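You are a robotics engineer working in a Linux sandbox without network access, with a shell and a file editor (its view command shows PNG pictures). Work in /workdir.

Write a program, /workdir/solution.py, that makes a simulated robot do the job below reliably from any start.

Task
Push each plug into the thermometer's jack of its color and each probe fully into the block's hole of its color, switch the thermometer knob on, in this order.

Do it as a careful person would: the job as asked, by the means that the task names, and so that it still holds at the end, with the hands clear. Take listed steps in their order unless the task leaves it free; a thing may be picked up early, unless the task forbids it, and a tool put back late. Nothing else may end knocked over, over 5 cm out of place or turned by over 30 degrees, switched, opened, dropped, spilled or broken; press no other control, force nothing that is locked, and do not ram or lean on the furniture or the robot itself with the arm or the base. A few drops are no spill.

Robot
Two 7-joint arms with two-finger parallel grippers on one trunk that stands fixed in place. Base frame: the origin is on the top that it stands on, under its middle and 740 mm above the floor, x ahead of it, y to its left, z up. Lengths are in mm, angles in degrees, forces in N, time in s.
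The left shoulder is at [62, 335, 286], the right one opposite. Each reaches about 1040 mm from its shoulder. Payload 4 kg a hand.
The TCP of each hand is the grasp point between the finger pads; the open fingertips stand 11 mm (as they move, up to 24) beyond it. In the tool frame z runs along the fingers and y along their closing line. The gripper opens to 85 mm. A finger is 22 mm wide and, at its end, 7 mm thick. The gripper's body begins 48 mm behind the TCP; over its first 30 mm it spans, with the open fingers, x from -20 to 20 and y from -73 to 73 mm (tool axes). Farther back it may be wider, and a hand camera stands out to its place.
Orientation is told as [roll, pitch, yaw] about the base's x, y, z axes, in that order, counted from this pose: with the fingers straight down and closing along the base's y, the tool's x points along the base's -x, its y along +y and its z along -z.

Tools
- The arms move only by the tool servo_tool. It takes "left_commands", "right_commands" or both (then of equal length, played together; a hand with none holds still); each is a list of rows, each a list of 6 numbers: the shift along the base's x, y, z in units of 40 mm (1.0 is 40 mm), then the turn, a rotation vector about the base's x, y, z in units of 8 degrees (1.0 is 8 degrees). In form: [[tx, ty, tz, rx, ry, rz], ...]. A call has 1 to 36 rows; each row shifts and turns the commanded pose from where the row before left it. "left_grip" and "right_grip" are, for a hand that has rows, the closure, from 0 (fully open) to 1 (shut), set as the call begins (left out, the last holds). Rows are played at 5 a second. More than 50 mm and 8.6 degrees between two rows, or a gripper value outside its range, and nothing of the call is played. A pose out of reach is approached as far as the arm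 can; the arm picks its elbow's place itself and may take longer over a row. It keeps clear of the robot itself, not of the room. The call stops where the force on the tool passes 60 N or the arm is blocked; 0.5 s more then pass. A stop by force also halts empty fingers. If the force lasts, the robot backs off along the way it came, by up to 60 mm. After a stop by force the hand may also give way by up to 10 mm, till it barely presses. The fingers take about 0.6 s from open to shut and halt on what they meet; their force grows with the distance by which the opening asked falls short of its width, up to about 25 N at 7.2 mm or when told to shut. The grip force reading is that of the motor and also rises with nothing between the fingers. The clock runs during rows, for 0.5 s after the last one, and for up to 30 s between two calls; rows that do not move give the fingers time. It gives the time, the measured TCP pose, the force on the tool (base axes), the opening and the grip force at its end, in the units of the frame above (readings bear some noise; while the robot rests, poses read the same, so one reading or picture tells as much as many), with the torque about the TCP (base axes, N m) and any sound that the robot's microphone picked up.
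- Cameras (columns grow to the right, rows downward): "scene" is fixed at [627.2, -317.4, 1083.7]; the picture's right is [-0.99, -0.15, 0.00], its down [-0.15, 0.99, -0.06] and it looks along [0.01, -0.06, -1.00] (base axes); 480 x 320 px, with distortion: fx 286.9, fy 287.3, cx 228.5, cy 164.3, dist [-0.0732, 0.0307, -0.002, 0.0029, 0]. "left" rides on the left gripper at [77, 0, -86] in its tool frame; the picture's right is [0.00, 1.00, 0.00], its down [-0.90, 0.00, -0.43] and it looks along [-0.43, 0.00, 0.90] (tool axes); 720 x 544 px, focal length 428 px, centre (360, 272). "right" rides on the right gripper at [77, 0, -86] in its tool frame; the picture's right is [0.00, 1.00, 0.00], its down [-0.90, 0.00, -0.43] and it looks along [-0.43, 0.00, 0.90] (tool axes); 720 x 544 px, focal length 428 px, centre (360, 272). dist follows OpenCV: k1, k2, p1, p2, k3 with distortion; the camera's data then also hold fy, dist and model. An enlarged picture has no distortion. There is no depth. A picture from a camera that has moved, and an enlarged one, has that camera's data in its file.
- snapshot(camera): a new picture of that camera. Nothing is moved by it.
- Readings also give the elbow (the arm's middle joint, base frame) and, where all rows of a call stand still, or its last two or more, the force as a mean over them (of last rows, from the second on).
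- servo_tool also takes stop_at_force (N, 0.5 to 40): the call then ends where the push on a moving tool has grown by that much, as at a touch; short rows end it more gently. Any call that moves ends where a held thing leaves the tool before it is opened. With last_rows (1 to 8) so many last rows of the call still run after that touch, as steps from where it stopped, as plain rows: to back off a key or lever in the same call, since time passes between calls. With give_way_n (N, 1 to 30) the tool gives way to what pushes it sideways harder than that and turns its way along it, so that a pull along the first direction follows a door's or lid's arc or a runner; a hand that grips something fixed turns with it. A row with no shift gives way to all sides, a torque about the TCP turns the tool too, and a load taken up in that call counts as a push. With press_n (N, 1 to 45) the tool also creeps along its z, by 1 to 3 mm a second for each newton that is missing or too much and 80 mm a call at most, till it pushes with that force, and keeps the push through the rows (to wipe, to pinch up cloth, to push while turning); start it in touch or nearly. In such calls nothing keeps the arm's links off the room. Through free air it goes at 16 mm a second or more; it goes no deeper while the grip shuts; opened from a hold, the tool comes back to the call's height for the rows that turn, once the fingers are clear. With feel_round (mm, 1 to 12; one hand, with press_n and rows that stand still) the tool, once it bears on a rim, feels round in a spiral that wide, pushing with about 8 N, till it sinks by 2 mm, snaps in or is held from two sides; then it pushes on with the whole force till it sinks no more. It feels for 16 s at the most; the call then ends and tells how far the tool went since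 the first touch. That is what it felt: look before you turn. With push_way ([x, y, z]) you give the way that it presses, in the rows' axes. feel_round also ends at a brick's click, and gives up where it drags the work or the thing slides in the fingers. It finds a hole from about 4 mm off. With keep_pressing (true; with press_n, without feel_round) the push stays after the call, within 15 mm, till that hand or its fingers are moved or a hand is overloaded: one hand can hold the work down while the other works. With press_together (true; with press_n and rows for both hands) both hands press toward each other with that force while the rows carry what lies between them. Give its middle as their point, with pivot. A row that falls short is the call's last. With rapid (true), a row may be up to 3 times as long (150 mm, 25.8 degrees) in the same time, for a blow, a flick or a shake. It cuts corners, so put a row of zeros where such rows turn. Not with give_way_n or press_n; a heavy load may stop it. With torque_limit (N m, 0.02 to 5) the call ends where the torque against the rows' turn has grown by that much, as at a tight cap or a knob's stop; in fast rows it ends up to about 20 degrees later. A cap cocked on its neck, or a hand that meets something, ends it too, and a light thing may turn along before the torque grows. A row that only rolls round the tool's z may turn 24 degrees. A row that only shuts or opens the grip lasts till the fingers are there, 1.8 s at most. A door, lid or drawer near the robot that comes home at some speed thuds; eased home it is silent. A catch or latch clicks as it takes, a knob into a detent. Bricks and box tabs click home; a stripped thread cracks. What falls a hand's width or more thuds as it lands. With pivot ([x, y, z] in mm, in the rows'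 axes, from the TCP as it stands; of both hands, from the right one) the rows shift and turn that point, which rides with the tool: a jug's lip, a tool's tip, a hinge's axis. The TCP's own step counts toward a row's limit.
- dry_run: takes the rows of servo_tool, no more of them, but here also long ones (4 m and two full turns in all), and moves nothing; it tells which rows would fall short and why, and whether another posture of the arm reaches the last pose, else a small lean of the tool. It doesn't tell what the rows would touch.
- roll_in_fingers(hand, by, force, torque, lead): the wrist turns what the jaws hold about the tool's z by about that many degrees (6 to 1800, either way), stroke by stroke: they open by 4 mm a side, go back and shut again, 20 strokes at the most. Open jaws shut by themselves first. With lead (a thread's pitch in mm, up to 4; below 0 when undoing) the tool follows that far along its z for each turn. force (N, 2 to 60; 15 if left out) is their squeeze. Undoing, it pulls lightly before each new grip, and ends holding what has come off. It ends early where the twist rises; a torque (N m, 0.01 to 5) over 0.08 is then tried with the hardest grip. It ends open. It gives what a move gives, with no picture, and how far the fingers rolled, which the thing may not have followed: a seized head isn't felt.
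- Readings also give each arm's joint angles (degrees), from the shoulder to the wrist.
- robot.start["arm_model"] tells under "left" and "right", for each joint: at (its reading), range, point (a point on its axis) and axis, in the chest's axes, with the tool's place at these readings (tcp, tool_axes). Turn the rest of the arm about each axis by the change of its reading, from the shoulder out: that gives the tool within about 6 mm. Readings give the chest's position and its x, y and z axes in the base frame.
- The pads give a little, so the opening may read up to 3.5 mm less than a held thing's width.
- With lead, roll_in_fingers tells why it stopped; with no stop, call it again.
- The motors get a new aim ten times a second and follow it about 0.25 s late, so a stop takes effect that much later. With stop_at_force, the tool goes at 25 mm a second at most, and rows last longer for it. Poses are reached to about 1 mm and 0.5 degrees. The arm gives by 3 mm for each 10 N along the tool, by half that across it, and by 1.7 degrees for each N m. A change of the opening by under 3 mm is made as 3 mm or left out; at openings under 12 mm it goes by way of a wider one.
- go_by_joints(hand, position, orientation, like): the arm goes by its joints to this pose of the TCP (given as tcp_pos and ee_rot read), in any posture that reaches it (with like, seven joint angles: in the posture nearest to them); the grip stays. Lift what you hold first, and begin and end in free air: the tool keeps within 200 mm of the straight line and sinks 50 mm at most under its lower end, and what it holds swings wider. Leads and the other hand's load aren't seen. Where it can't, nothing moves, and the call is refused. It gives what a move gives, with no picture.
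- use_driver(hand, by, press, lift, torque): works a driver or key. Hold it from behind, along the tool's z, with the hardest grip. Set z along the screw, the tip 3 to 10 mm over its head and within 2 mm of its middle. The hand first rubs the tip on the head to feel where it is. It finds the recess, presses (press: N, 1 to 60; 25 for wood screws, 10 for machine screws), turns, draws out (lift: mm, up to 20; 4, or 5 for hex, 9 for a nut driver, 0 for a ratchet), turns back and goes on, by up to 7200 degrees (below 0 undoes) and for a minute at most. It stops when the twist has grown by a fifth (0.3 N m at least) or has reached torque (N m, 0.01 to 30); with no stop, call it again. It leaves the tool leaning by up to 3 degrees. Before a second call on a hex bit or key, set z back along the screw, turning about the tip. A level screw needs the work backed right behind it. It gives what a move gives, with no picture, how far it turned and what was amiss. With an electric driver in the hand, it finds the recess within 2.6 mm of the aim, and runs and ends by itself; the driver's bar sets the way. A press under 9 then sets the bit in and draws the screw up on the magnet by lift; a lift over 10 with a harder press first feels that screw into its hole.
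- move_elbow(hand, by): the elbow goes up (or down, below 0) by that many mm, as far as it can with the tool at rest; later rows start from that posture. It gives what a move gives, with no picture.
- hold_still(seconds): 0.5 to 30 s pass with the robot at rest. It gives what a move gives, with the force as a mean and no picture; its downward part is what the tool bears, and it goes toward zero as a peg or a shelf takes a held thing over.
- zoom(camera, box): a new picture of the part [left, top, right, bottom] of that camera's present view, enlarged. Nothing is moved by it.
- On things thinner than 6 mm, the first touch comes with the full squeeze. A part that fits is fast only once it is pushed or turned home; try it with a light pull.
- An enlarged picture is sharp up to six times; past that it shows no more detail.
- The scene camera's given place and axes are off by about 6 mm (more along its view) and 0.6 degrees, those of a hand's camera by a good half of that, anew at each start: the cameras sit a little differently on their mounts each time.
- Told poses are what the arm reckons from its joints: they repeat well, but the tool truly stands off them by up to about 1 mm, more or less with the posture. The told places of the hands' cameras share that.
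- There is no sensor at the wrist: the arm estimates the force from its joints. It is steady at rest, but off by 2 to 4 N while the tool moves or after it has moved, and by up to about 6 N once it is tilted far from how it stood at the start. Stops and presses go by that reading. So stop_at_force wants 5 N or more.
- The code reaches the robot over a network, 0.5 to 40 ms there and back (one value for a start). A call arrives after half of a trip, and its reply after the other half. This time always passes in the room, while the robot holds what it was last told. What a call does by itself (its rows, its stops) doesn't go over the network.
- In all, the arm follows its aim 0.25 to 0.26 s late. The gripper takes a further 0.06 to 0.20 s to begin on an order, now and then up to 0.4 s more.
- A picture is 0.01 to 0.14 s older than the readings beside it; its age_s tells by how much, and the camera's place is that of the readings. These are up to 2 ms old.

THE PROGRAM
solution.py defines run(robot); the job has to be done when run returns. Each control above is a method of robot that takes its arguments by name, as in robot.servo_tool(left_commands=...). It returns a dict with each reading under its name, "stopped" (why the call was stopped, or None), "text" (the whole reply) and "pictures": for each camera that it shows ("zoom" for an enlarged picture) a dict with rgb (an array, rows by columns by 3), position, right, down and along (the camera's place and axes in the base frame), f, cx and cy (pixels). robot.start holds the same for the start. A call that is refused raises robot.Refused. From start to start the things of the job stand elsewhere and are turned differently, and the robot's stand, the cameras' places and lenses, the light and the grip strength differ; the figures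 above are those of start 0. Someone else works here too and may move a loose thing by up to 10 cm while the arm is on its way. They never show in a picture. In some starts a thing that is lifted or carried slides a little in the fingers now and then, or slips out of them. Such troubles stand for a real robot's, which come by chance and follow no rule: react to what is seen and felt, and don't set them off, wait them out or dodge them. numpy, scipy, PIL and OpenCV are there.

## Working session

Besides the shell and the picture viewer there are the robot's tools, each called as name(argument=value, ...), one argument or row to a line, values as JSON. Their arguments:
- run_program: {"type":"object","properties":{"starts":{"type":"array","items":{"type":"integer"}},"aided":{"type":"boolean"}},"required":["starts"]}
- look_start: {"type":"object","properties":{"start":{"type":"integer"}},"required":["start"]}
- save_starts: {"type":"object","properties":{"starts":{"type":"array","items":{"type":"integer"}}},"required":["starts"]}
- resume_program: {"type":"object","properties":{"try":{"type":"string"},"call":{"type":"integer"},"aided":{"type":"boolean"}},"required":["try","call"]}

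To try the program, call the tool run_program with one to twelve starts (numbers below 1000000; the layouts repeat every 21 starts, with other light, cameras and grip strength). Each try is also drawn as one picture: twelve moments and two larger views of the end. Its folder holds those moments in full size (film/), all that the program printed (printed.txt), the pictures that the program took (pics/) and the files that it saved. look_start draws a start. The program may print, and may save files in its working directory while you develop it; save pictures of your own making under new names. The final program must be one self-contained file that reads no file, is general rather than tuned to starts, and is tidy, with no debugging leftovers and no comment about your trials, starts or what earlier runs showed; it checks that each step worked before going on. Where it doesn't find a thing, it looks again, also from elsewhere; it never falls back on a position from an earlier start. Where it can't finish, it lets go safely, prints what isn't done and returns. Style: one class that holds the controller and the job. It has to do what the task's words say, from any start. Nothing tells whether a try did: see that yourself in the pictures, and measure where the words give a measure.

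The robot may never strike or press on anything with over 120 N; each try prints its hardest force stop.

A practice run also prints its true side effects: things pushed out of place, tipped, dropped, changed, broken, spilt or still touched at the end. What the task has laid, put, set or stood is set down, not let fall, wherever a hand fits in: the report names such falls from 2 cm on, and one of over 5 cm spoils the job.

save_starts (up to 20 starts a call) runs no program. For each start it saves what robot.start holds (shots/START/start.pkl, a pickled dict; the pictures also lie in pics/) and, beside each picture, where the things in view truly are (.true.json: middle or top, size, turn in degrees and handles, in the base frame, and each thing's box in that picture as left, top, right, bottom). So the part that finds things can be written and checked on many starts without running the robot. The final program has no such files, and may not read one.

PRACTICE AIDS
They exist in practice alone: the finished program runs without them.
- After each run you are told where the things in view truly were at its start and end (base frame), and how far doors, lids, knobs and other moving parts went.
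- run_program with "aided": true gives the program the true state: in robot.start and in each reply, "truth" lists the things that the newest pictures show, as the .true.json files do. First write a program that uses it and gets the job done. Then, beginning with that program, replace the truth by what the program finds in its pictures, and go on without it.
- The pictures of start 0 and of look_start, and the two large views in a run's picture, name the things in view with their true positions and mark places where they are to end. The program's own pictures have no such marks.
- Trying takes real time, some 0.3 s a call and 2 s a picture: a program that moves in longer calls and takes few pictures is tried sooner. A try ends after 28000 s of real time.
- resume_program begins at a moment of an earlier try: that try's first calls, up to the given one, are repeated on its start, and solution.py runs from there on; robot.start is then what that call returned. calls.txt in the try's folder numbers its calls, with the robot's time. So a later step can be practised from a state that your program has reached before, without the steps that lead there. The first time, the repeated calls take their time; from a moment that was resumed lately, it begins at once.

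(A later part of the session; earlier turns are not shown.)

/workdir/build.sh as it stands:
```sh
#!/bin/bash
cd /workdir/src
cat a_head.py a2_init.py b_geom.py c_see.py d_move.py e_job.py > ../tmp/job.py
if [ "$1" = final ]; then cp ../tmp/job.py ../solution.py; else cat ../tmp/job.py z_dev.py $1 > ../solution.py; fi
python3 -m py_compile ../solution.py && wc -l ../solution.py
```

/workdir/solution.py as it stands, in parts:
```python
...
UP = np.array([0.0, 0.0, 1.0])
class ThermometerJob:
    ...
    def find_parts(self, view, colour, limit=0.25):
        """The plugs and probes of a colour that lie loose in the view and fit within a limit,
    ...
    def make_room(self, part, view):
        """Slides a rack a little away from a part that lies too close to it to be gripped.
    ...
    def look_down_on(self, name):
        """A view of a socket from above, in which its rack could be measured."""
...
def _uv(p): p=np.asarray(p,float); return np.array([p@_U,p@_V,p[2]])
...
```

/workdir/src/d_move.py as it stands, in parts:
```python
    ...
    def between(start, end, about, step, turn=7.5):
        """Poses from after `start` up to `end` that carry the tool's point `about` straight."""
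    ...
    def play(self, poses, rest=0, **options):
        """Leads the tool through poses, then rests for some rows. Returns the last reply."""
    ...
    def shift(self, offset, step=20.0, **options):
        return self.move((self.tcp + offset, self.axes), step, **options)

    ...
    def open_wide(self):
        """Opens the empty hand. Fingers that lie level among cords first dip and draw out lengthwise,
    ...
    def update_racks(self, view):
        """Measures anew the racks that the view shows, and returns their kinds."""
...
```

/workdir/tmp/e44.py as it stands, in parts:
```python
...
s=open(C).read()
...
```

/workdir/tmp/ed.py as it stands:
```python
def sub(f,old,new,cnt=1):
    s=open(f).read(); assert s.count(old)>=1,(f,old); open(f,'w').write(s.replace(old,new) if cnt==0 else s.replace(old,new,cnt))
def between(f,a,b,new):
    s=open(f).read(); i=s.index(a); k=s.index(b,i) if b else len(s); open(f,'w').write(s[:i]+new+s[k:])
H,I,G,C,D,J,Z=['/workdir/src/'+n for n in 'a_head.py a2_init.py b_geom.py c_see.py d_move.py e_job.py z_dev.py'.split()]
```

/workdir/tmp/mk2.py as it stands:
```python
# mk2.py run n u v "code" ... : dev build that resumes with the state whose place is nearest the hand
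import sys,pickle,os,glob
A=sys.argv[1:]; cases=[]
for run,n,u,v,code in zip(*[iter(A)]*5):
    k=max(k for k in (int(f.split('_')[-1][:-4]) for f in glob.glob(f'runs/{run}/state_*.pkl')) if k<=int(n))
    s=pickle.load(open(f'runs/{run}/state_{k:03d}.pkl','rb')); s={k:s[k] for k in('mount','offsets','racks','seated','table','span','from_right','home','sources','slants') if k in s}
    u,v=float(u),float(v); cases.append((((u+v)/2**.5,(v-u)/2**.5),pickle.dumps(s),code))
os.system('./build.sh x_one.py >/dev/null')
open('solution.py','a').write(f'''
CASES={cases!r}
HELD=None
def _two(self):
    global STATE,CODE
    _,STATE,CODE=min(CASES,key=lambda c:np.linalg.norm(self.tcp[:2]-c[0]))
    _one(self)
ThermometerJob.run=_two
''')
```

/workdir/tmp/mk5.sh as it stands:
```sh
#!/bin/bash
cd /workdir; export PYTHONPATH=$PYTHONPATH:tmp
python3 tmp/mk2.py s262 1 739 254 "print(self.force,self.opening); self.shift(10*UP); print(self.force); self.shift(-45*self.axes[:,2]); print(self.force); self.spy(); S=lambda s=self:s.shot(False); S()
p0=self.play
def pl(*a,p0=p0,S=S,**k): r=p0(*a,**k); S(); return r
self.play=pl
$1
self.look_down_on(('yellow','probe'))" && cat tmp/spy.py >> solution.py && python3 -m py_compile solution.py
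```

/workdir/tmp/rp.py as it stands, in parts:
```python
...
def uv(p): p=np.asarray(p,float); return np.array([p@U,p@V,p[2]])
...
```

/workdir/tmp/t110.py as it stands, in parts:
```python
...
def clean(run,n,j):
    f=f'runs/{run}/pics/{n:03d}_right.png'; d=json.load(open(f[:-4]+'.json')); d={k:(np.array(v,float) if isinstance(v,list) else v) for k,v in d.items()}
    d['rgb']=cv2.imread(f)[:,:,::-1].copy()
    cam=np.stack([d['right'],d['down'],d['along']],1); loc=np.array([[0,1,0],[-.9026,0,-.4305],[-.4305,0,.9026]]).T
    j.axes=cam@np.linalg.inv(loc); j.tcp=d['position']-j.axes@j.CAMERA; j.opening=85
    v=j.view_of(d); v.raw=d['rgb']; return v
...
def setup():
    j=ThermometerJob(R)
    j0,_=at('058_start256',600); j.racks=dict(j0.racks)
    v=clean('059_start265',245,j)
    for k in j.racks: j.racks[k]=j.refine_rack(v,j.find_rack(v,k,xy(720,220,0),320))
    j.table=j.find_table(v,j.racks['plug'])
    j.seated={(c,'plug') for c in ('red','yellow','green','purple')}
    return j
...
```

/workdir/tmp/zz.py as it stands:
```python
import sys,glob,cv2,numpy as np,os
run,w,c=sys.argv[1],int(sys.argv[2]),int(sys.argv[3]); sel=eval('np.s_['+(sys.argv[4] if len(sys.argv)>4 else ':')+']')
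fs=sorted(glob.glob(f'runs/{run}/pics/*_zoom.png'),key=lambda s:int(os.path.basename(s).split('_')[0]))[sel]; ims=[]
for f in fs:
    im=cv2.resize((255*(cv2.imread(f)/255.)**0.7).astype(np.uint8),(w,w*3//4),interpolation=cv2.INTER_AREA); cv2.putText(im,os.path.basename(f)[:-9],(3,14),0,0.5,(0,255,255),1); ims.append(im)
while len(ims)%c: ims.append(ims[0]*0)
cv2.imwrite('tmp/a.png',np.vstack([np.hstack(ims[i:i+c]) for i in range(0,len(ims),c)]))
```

View /workdir/tmp/a.png

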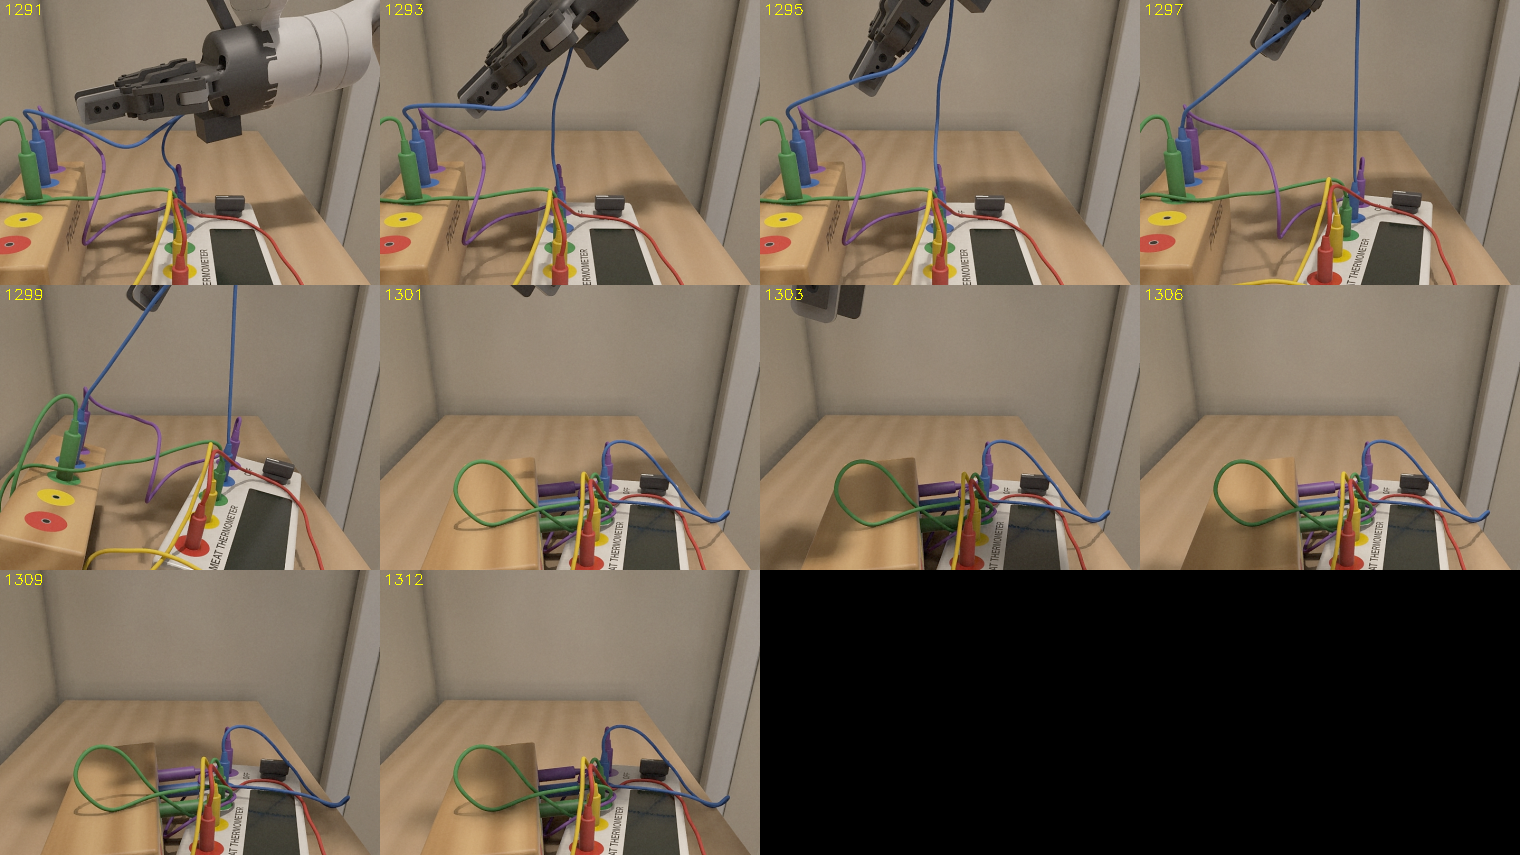

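```bash
cd /workdir; sed -i 's/S=lambda s=self:s.shot(False)/S=lambda s=self:s.shot(True)/; s/^self.look_down_on((.yellow.,.probe.))"/self.open_wide()"/' tmp/mk5.sh; tmp/mk5.sh "pass"
```

```text
(no output)
```

resume_program(
  try="059_start262",
  call=1218,
)

```text
start 262: the program ran to its end; ended at 2213 s after 31 calls; force stops 0; side effects: none; picture: runs/066_start262/film.png
truly, at the start (base frame, mm): red lead middle [841.0, -501.0, 2.0]; red plug middle [776.0, -610.0, 6.0], turned -41.0 degrees; red probe middle [721.0, -607.0, 7.0], turned -41.0 degrees; yellow lead middle [821.0, -390.0, 2.0]; yellow plug middle [767.0, -504.0, 6.0], turned -35.0 degrees; yellow probe middle [712.0, -507.0, 7.0], turned -35.0 degrees; green lead middle [525.0, -117.0, 2.0]; green plug middle [454.0, -221.0, 6.0], turned -44.0 degrees; green probe middle [399.0, -216.0, 7.0], turned -44.0 degrees; blue lead middle [964.0, -551.0, 2.0]; blue plug middle [881.0, -648.0, 6.0], turned -50.0 degrees; blue probe middle [827.0, -636.0, 7.0], turned -50.0 degrees; purple lead middle [542.0, -191.0, 2.0]; purple plug middle [481.0, -302.0, 6.0], turned -38.0 degrees; purple probe middle [427.0, -303.0, 7.0], turned -38.0 degrees; thermometer knob middle [652.0, -444.0, 43.0], turned to 0.0 degrees (shut 0.0, open 90.0)
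truly, at the end (base frame, mm): red lead middle [576.0, -391.0, 49.0]; red plug middle [564.0, -307.0, 46.0], turned 104.0 degrees; red probe middle [402.0, -347.0, 7.0], turned 68.0 degrees; yellow lead middle [565.0, -276.0, 54.0]; yellow plug middle [594.0, -337.0, 46.0], turned -67.0 degrees; yellow probe middle [417.0, -288.0, 6.0], turned 75.0 degrees; green lead middle [697.0, -271.0, 86.0]; green plug middle [623.0, -367.0, 46.0], turned -49.0 degrees; green probe middle [710.0, -280.0, 70.0], turned -97.0 degrees; blue lead middle [706.0, -365.0, 117.0]; blue plug middle [652.0, -397.0, 46.0], turned -50.0 degrees; blue probe middle [742.0, -307.0, 70.0], turned 89.0 degrees; purple lead middle [699.0, -353.0, 79.0]; purple plug middle [682.0, -427.0, 46.0], turned -140.0 degrees; purple probe middle [774.0, -334.0, 70.0], turned 22.0 degrees; thermometer knob middle [640.0, -459.0, 43.0], turned to 0.0 degrees (shut 0.0, open 90.0)
truly, parts that move: thermometer knob turns from 0 (shut) to 90 (open) degrees: 0 at the start, 0 to 0 on the way, 0 at the end
[ 0.1  0.1 -2.5] 27.6
[ 1.6 -0.4 -6.7]
[ 0.1  1.6 -6.3]
real 30 s
```

```bash
cd /workdir; grep -v zoom runs/066_start262/log.txt | cut -c1-130 | head -30; python3 tmp/zz.py 066_start262 380 4 :16
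```

```text
    #1 t=2190 servo command=1 [748.  290.6 142. ] q [-49  79 -48  74 -46  50 128] F [ 1.4  0.8 -6.7] w 27.6 
    #2 t=2191 servo command=3 [759.1 247.1 149.7] q [-53  77 -47  75 -44  54 128] F [-1.1  1.2 -6.3] w 27.6 
    #3 t=2201 go_by hand=left positio=[442.0652708376765, -177.51808458006226, 125.79761437063699] orienta=[0.0, 85.0, 135.0] [759
    #4 snapshot left
    #6 snapshot scene
    #8 t=2202 servo command=4 [759.1 248.2 187.7] q [-53  73 -48  76 -44  54 124] F [-1.9  1.6 -4.4] w 27.6 
    #11 t=2204 servo command=4 [758.3 246.6 225.1] q [-54  70 -49  76 -45  55 121] F [ 0.5  0.5 -4.8] w 27.6 
    #14 t=2205 servo command=4 [759.6 245.7 195.7] q [-44  57 -36  75 -35  52 105] F [-0.6  0.4 -4.2] w 27.6 
    #17 t=2207 servo command=4 [759.  247.9 166.8] q [-28  50 -21  69 -22  55  87] F [ 1.4  2.7 -1.3] w 27.6 
    #20 t=2209 servo command=4 [764.4 227.  196. ] q [-31  48 -21  68 -22  59  87] F [ 0.2  0.8 -2.7] w 27.6 
    #23 t=2211 servo command=4 [769.7 208.  225.8] q [-33  46 -22  67 -21  63  86] F [-0.5  3.3 -1.1] w 27.6 
    #26 t=2211 servo command=1 [770.5 202.2 233.1] q [-33  45 -21  66 -21  64  86] F [-0.4  2.  -2.7] w 27.6 
    #29 t=2213 servo command=3 grip=0.0 [770.1 203.  232.5] q [-33  45 -21  66 -21  64  86] F [-0.2  1.  -1.6] w 85.2 
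```

View /workdir/tmp/a.png

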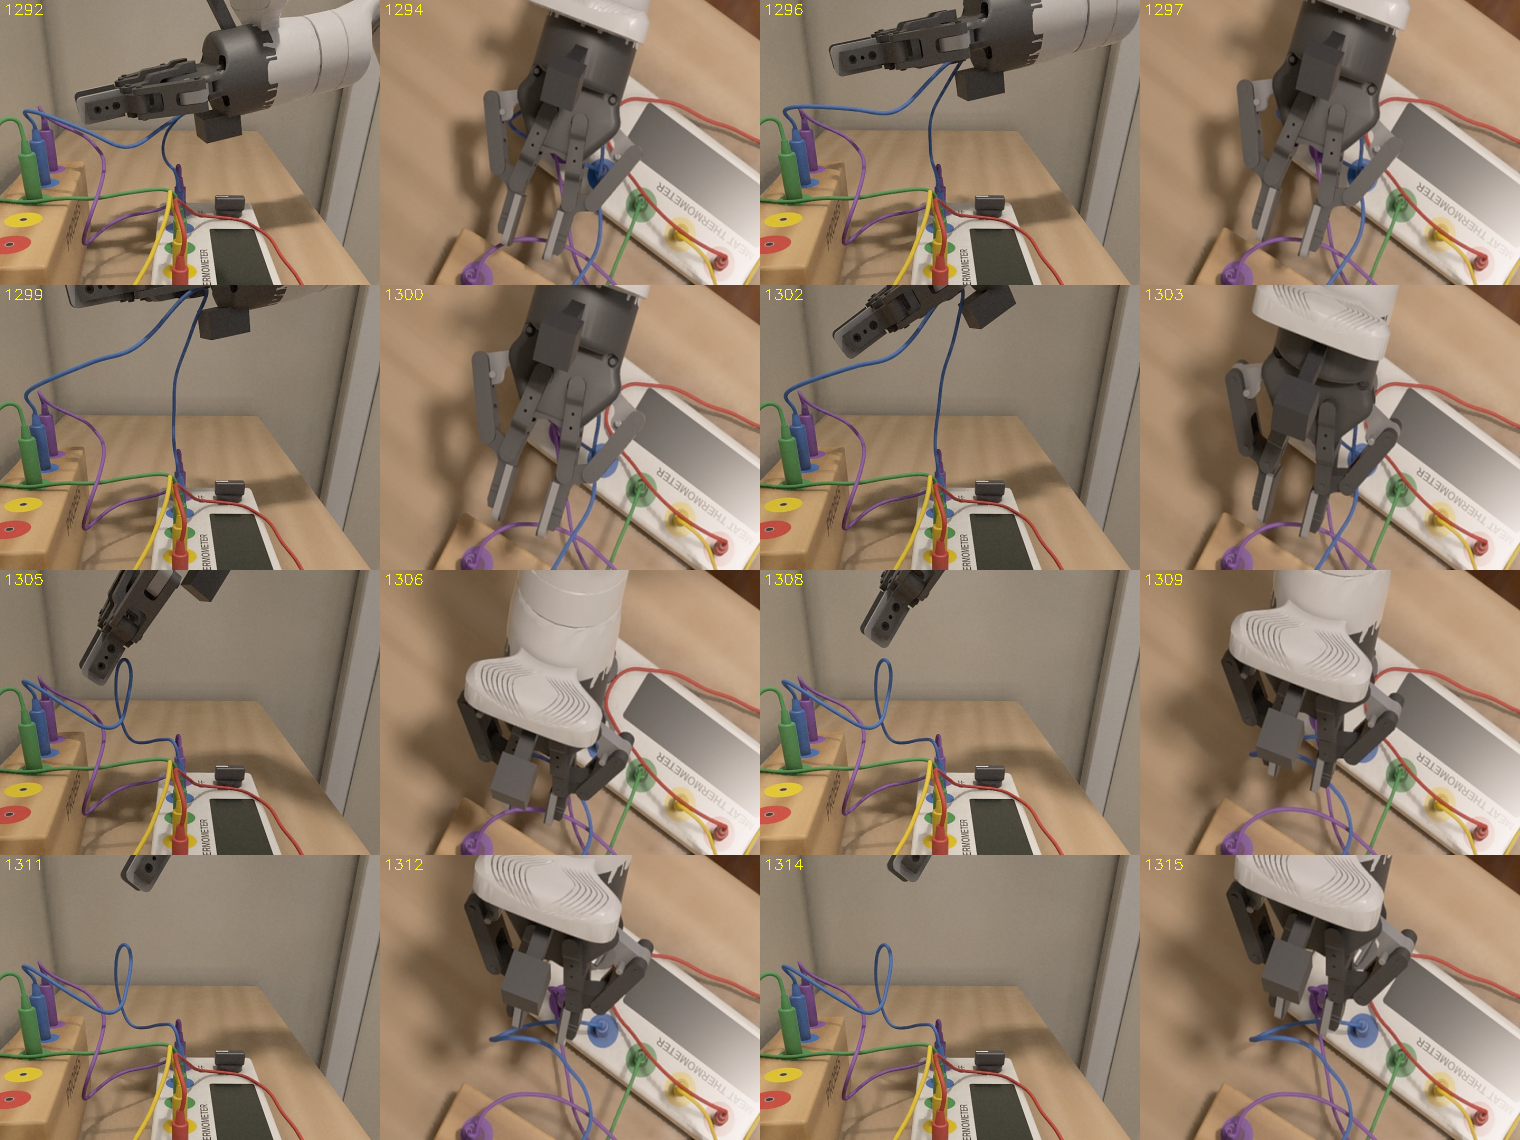

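```bash
cd /workdir; export PYTHONPATH=$PYTHONPATH:tmp; cat > tmp/e69.py <<'E'
from ed import *
between(D,'        limit = min(-self.TUG, self.force[2] + 1 - self.TUG)','            else:\n                return\n\n    def open_wide','''        for way in ways:
            poses, slack = [(self.tcp, self.axes)], self.force[2]
            for pose in way:
                poses += self.between(poses[-1], pose, self.PADS, 10)
            for done in range(1, len(poses), 2):
                self.play(poses[done:done + 2])
                slack = max(slack, self.force[2])
                if self.force[2] < min(0, slack + 1) - self.TUG and way is not ways[-1]:
                    self.play(poses[:done + 1][::-1])
                    break
''')
E
python3 tmp/e69.py; sed -n '/def withdraw/,/def open_wide/p' src/d_move.py; cat > tmp/t113.py <<'E'
import glob,re,numpy as np
n=0
for f in sorted(glob.glob('runs/058*/log.txt')):
    C=[]
    for l in open(f):
        m=re.match(r' +#(\d+) t=\d+ servo (.*?)\[([^]]*)\] q .*F \[([^]]*)\] w ([\d.]+)',l.replace('push_wa=[0, 0, -1]',''))
        if m: C.append((int(m[1]),m[2].strip(),float(m[4].split()[2]),float(m[5])))
    for i in range(1,len(C)-8):
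        if C[i][1]==C[i+1][1]=='command=4' and C[i-1][1]!='command=4' and 25<C[i][3]<32:
            k=i
            while 'grip' not in C[k][1]: k+=1
            F=np.array([c[2] for c in C[i-1:k]]); n+=1
            if (F<np.minimum(0,np.maximum.accumulate(F)+1)-4.5).any() or F.min()<-4.4: print(f[5:-8],C[i][0],F,(F<np.minimum(0,np.maximum.accumulate(F)+1)-4.5).any())
print(n)
E
python3 tmp/t113.py; cat > tmp/mk6.sh <<'E'
#!/bin/bash
cd /workdir; export PYTHONPATH=$PYTHONPATH:tmp
python3 tmp/mk2.py s262 1 739 254 "self.shift(10*UP); self.shift(-45*self.axes[:,2]); $1; F=[]
p0=self.play
def pl(*a,p0=p0,F=F,s=self,**k): r=p0(*a,**k); F.append('%d:%.1f'%(s.tcp[2],s.force[2])); return r
self.play=pl
self.open_wide(); print(*F); self.look_down_on(('yellow','probe')); print([(_uv(r.centre),round(r.yaw+45)) for r in self.racks.values()])" && python3 -m py_compile solution.py
E
chmod +x tmp/mk6.sh; tmp/mk6.sh "pass"
```

```text
    def withdraw(self, ways):
        """Takes the empty hand out from among cords by the first of some ways, each a list of poses,
        on which none hangs on it. Where a cord pulls, the hand goes back as it came."""
        for way in ways:
            poses, slack = [(self.tcp, self.axes)], self.force[2]
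            for pose in way:
                poses += self.between(poses[-1], pose, self.PADS, 10)
            for done in range(1, len(poses), 2):
                self.play(poses[done:done + 2])
                slack = max(slack, self.force[2])
                if self.force[2] < min(0, slack + 1) - self.TUG and way is not ways[-1]:
                    self.play(poses[:done + 1][::-1])
                    break
            else:
                return

    def open_wide(self):
058_start251 607 [ 1.7 -2.6 -5.7  1.5  2.5  0.6 -0.3  1.  -1.3] True
058_start252 399 [-1.4 -2.2 -1.1 -0.8 -4.9] True
058_start256 609 [ 0.  -0.6 -5.9 -1.2 -0.8 -0.7 -1.  -1.2 -1.6 -1.4] True
058_start261 406 [-3.  -2.9 -5.  -3.  -3.8] False
058_start261 475 [-4.7 -4.1 -2.3 -5.  -4.3] False
058_start261 493 [-5.1 -3.6 -4.9 -4.2 -2.3] False
058_start261 563 [-3.3 -5.9 -4.8 -5.3] False
058_start261 634 [-4.9 -4.9 -3.8 -5.6] False
058_start261 682 [-5.  -4.2 -3.6 -5.1 -2.9] False
058_start261 700 [-3.3 -4.2 -4.2 -3.2 -4.5] False
058_start261 729 [-3.  -3.6 -4.4 -5.7] False
058_start261 743 [-3.4 -4.7 -3.9 -3.4] False
058_start261 801 [-4.2 -4.8 -5.4 -3.9 -3.6] False
058_start261 819 [-2.9 -5.6 -2.9 -3.4 -3.5] False
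189
```

resume_program(
  try="059_start262",
  call=1218,
)

```text
start 262: the program ran to its end; ended at 2209 s after 20 calls; force stops 0; side effects: none; picture: runs/067_start262/film.png
truly, at the start (base frame, mm): red lead middle [841.0, -501.0, 2.0]; red plug middle [776.0, -610.0, 6.0], turned -41.0 degrees; red probe middle [721.0, -607.0, 7.0], turned -41.0 degrees; yellow lead middle [821.0, -390.0, 2.0]; yellow plug middle [767.0, -504.0, 6.0], turned -35.0 degrees; yellow probe middle [712.0, -507.0, 7.0], turned -35.0 degrees; green lead middle [525.0, -117.0, 2.0]; green plug middle [454.0, -221.0, 6.0], turned -44.0 degrees; green probe middle [399.0, -216.0, 7.0], turned -44.0 degrees; blue lead middle [964.0, -551.0, 2.0]; blue plug middle [881.0, -648.0, 6.0], turned -50.0 degrees; blue probe middle [827.0, -636.0, 7.0], turned -50.0 degrees; purple lead middle [542.0, -191.0, 2.0]; purple plug middle [481.0, -302.0, 6.0], turned -38.0 degrees; purple probe middle [427.0, -303.0, 7.0], turned -38.0 degrees; thermometer knob middle [652.0, -444.0, 43.0], turned to 0.0 degrees (shut 0.0, open 90.0)
truly, at the end (base frame, mm): red lead middle [576.0, -391.0, 49.0]; red plug middle [564.0, -307.0, 46.0], turned 104.0 degrees; red probe middle [402.0, -347.0, 7.0], turned 68.0 degrees; yellow lead middle [565.0, -276.0, 54.0]; yellow plug middle [594.0, -337.0, 46.0], turned -67.0 degrees; yellow probe middle [417.0, -288.0, 6.0], turned 75.0 degrees; green lead middle [697.0, -271.0, 86.0]; green plug middle [623.0, -367.0, 46.0], turned -49.0 degrees; green probe middle [710.0, -280.0, 70.0], turned -97.0 degrees; blue lead middle [704.0, -364.0, 119.0]; blue plug middle [652.0, -397.0, 46.0], turned -50.0 degrees; blue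 probe middle [742.0, -307.0, 70.0], turned 89.0 degrees; purple lead middle [699.0, -353.0, 79.0]; purple plug middle [682.0, -427.0, 46.0], turned -140.0 degrees; purple probe middle [774.0, -334.0, 70.0], turned 22.0 degrees; thermometer knob middle [640.0, -459.0, 43.0], turned to 0.0 degrees (shut 0.0, open 90.0)
truly, parts that move: thermometer knob turns from 0 (shut) to 90 (open) degrees: 0 at the start, 0 to 0 on the way, 0 at the end
168:-3.2 188:-4.9 206:-6.7 224:-6.5 210:-4.8 196:-0.5 181:-4.4 167:-1.4 183:-2.7 199:-2.7 216:-2.3 231:-1.9 231:-1.8
[(array([701.1, 184.3,  34. ]), 0), (array([699.7, 305.7,  80. ]), 5)]
real 17 s
```

```bash
cd /workdir; tmp/mk6.sh "self.SHEDDING=0"
```

```text
(no output)
```

resume_program(
  try="059_start262",
  call=1218,
)

```text
start 262: the program ran to its end; ended at 2218 s after 26 calls; force stops 0; side effects: none; picture: runs/068_start262/film.png
truly, at the start (base frame, mm): red lead middle [841.0, -501.0, 2.0]; red plug middle [776.0, -610.0, 6.0], turned -41.0 degrees; red probe middle [721.0, -607.0, 7.0], turned -41.0 degrees; yellow lead middle [821.0, -390.0, 2.0]; yellow plug middle [767.0, -504.0, 6.0], turned -35.0 degrees; yellow probe middle [712.0, -507.0, 7.0], turned -35.0 degrees; green lead middle [525.0, -117.0, 2.0]; green plug middle [454.0, -221.0, 6.0], turned -44.0 degrees; green probe middle [399.0, -216.0, 7.0], turned -44.0 degrees; blue lead middle [964.0, -551.0, 2.0]; blue plug middle [881.0, -648.0, 6.0], turned -50.0 degrees; blue probe middle [827.0, -636.0, 7.0], turned -50.0 degrees; purple lead middle [542.0, -191.0, 2.0]; purple plug middle [481.0, -302.0, 6.0], turned -38.0 degrees; purple probe middle [427.0, -303.0, 7.0], turned -38.0 degrees; thermometer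 knob middle [652.0, -444.0, 43.0], turned to 0.0 degrees (shut 0.0, open 90.0)
truly, at the end (base frame, mm): red lead middle [574.0, -402.0, 50.0]; red plug middle [573.0, -318.0, 46.0], turned 96.0 degrees; red probe middle [402.0, -347.0, 7.0], turned 68.0 degrees; yellow lead middle [565.0, -286.0, 54.0]; yellow plug middle [598.0, -351.0, 46.0], turned -74.0 degrees; yellow probe middle [418.0, -289.0, 7.0], turned 73.0 degrees; green lead middle [695.0, -278.0, 87.0]; green plug middle [623.0, -385.0, 46.0], turned -56.0 degrees; green probe middle [710.0, -280.0, 70.0], turned -97.0 degrees; blue lead middle [722.0, -378.0, 94.0]; blue plug middle [649.0, -419.0, 46.0], turned -58.0 degrees; blue probe middle [742.0, -307.0, 70.0], turned 89.0 degrees; purple lead middle [694.0, -370.0, 78.0]; purple plug middle [674.0, -452.0, 46.0], turned -147.0 degrees; purple probe middle [774.0, -334.0, 70.0], turned 22.0 degrees; thermometer knob middle [629.0, -478.0, 43.0], turned to 0.0 degrees (shut 0.0, open 90.0)
truly, parts that move: thermometer knob turns from 0 (shut) to 90 (open) degrees: 0 at the start, 0 to 0 on the way, 0 at the end
155:-2.5 161:-1.9 164:-2.3 175:-3.2 191:-0.7 206:-8.0 152:-5.0 151:-4.0 150:-3.0 150:-4.0 152:-4.1 158:-4.2 163:-2.3 166:-1.5 184:-1.7 199:-5.0 216:-3.9 232:-1.8 232:-1.8
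[(array([713.5, 172.6,  34. ]), -8), (array([699.9, 305.5,  80. ]), 5)]
real 27 s
```

```bash
cd /workdir; tmp/mk6.sh "self.SHEDDING=95"
```

```text
(no output)
```

resume_program(
  try="059_start262",
  call=1218,
)

```text
start 262: the program ran to its end; ended at 2212 s after 23 calls; force stops 0; side effects: none; picture: runs/069_start262/film.png
truly, at the start (base frame, mm): red lead middle [841.0, -501.0, 2.0]; red plug middle [776.0, -610.0, 6.0], turned -41.0 degrees; red probe middle [721.0, -607.0, 7.0], turned -41.0 degrees; yellow lead middle [821.0, -390.0, 2.0]; yellow plug middle [767.0, -504.0, 6.0], turned -35.0 degrees; yellow probe middle [712.0, -507.0, 7.0], turned -35.0 degrees; green lead middle [525.0, -117.0, 2.0]; green plug middle [454.0, -221.0, 6.0], turned -44.0 degrees; green probe middle [399.0, -216.0, 7.0], turned -44.0 degrees; blue lead middle [964.0, -551.0, 2.0]; blue plug middle [881.0, -648.0, 6.0], turned -50.0 degrees; blue probe middle [827.0, -636.0, 7.0], turned -50.0 degrees; purple lead middle [542.0, -191.0, 2.0]; purple plug middle [481.0, -302.0, 6.0], turned -38.0 degrees; purple probe middle [427.0, -303.0, 7.0], turned -38.0 degrees; thermometer knob middle [652.0, -444.0, 43.0], turned to 0.0 degrees (shut 0.0, open 90.0)
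truly, at the end (base frame, mm): red lead middle [576.0, -391.0, 49.0]; red plug middle [564.0, -307.0, 46.0], turned 104.0 degrees; red probe middle [402.0, -347.0, 7.0], turned 68.0 degrees; yellow lead middle [565.0, -276.0, 54.0]; yellow plug middle [594.0, -337.0, 46.0], turned -67.0 degrees; yellow probe middle [417.0, -288.0, 6.0], turned 75.0 degrees; green lead middle [697.0, -271.0, 86.0]; green plug middle [623.0, -367.0, 46.0], turned -49.0 degrees; green probe middle [710.0, -280.0, 70.0], turned -97.0 degrees; blue lead middle [708.0, -371.0, 120.0]; blue plug middle [652.0, -397.0, 46.0], turned -50.0 degrees; blue probe middle [742.0, -307.0, 70.0], turned 89.0 degrees; purple lead middle [699.0, -353.0, 79.0]; purple plug middle [682.0, -427.0, 46.0], turned -140.0 degrees; purple probe middle [774.0, -334.0, 70.0], turned 22.0 degrees; thermometer knob middle [640.0, -459.0, 43.0], turned to 0.0 degrees (shut 0.0, open 90.0)
truly, parts that move: thermometer knob turns from 0 (shut) to 90 (open) degrees: 0 at the start, 0 to 0 on the way, 0 at the end
169:-3.3 188:-4.5 206:-6.3 225:-6.4 244:-6.3 229:-2.2 214:-4.6 198:-2.5 183:-3.5 166:-1.4 181:-2.2 196:-1.6 210:-3.1 225:-2.6 232:-3.3 232:-3.4
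[(array([701., 184.,  34.]), 0), (array([699.6, 305.4,  80. ]), 5)]
real 20 s
```

```bash
cd /workdir; export PYTHONPATH=$PYTHONPATH:tmp; sed -i 's/min(0, slack + 1) - self.TUG/min(0, slack) - self.TUG/' src/d_move.py; ./build.sh final; cp -r src tmp/src_070; cat > tmp/t114.py <<'E'
from t110 import *
j=setup(); v=clean('059_start265',357,j); j.update_racks(v); p=j.find_parts(v,'yellow')[0]
for n in 'open_to travel lower shift open_wide'.split(): setattr(j,n,lambda *a,n=n,**k:print('  ',n,uv(a[0][0]) if n=='travel' else ''))
print(j.make_room(p,v),j.nudges); j.nudges['plug']=j.nudges['probe']=2; print(j.make_room(p,v))
E
python3 tmp/t114.py; diff tmp/final_059.py solution.py; awk 'length>130' solution.py | wc -l
```

```text
2012 ../solution.py
   open_to 
   travel [837.3 180.9 116. ]
   lower 
   shift 
   shift 
   shift 
   open_wide 
True Counter({'plug': 1})
False
46,47c46,47
<     # The downward force that tells of a cord that hangs on the empty hand.
<     TUG = 4.5
---
>     # The downward force that tells of a cord that hangs on the empty hand, and the rise that sheds one.
>     TUG, SHEDDING = 4.5, 75.0
784d783
<         limit = min(-self.TUG, self.force[2] + 1 - self.TUG)
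786c785
<             poses = [(self.tcp, self.axes)]
---
>             poses, slack = [(self.tcp, self.axes)], self.force[2]
789,792c788,792
<             for done in range(1, len(poses), 4):
<                 self.play(poses[done:done + 4])
<                 if self.force[2] < limit and way is not ways[-1]:
<                     self.play(poses[:done + 3][::-1])
---
>             for done in range(1, len(poses), 2):
>                 self.play(poses[done:done + 2])
>                 slack = max(slack, self.force[2])
>                 if self.force[2] < min(0, slack) - self.TUG and way is not ways[-1]:
>                     self.play(poses[:done + 1][::-1])
799c799,800
<         so that a cord on them slides off; failing that, they slip out sideways first."""
---
>         so that a cord on them slides off; failing that, they slip out sideways first. A seated probe's
>         cord may ride on the box under the hand, which sheds it only by rising while it is level."""
801c802,803
<         for aside in (0, 60, -60, 0) if self.axes[2, 2] > -0.5 else ():
---
>         shed = self.SHEDDING * any(kind == "probe" for _, kind in self.seated)
>         for aside, rise in ((0, shed), (60, 0), (-60, 0), (0, 0)) if self.axes[2, 2] > -0.5 else ():
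807c809
<                     ways.append([(tcp, self.axes)] * bool(aside) + poses)
---
>                     ways.append([(tcp + rise * UP, self.axes)] * bool(aside or rise) + poses)
1193,1195c1195,1197
<             self.racks[kind] = Record(**{**vars(rack), "centre": rack.centre + self.NUDGE * way})
<             helps = (self.nudges[kind] < 2 and 0 < abs(local[side]) - half[side] < 30
<                      and self.choose_grip(part, view, False, 100))
---
>             leeway = (2 - self.nudges[kind]) * self.NUDGE
>             self.racks[kind] = Record(**{**vars(rack), "centre": rack.centre + leeway * way})
>             helps = leeway and 0 < abs(local[side]) - half[side] < 30 and self.choose_grip(part, view, False, 100)
0
```

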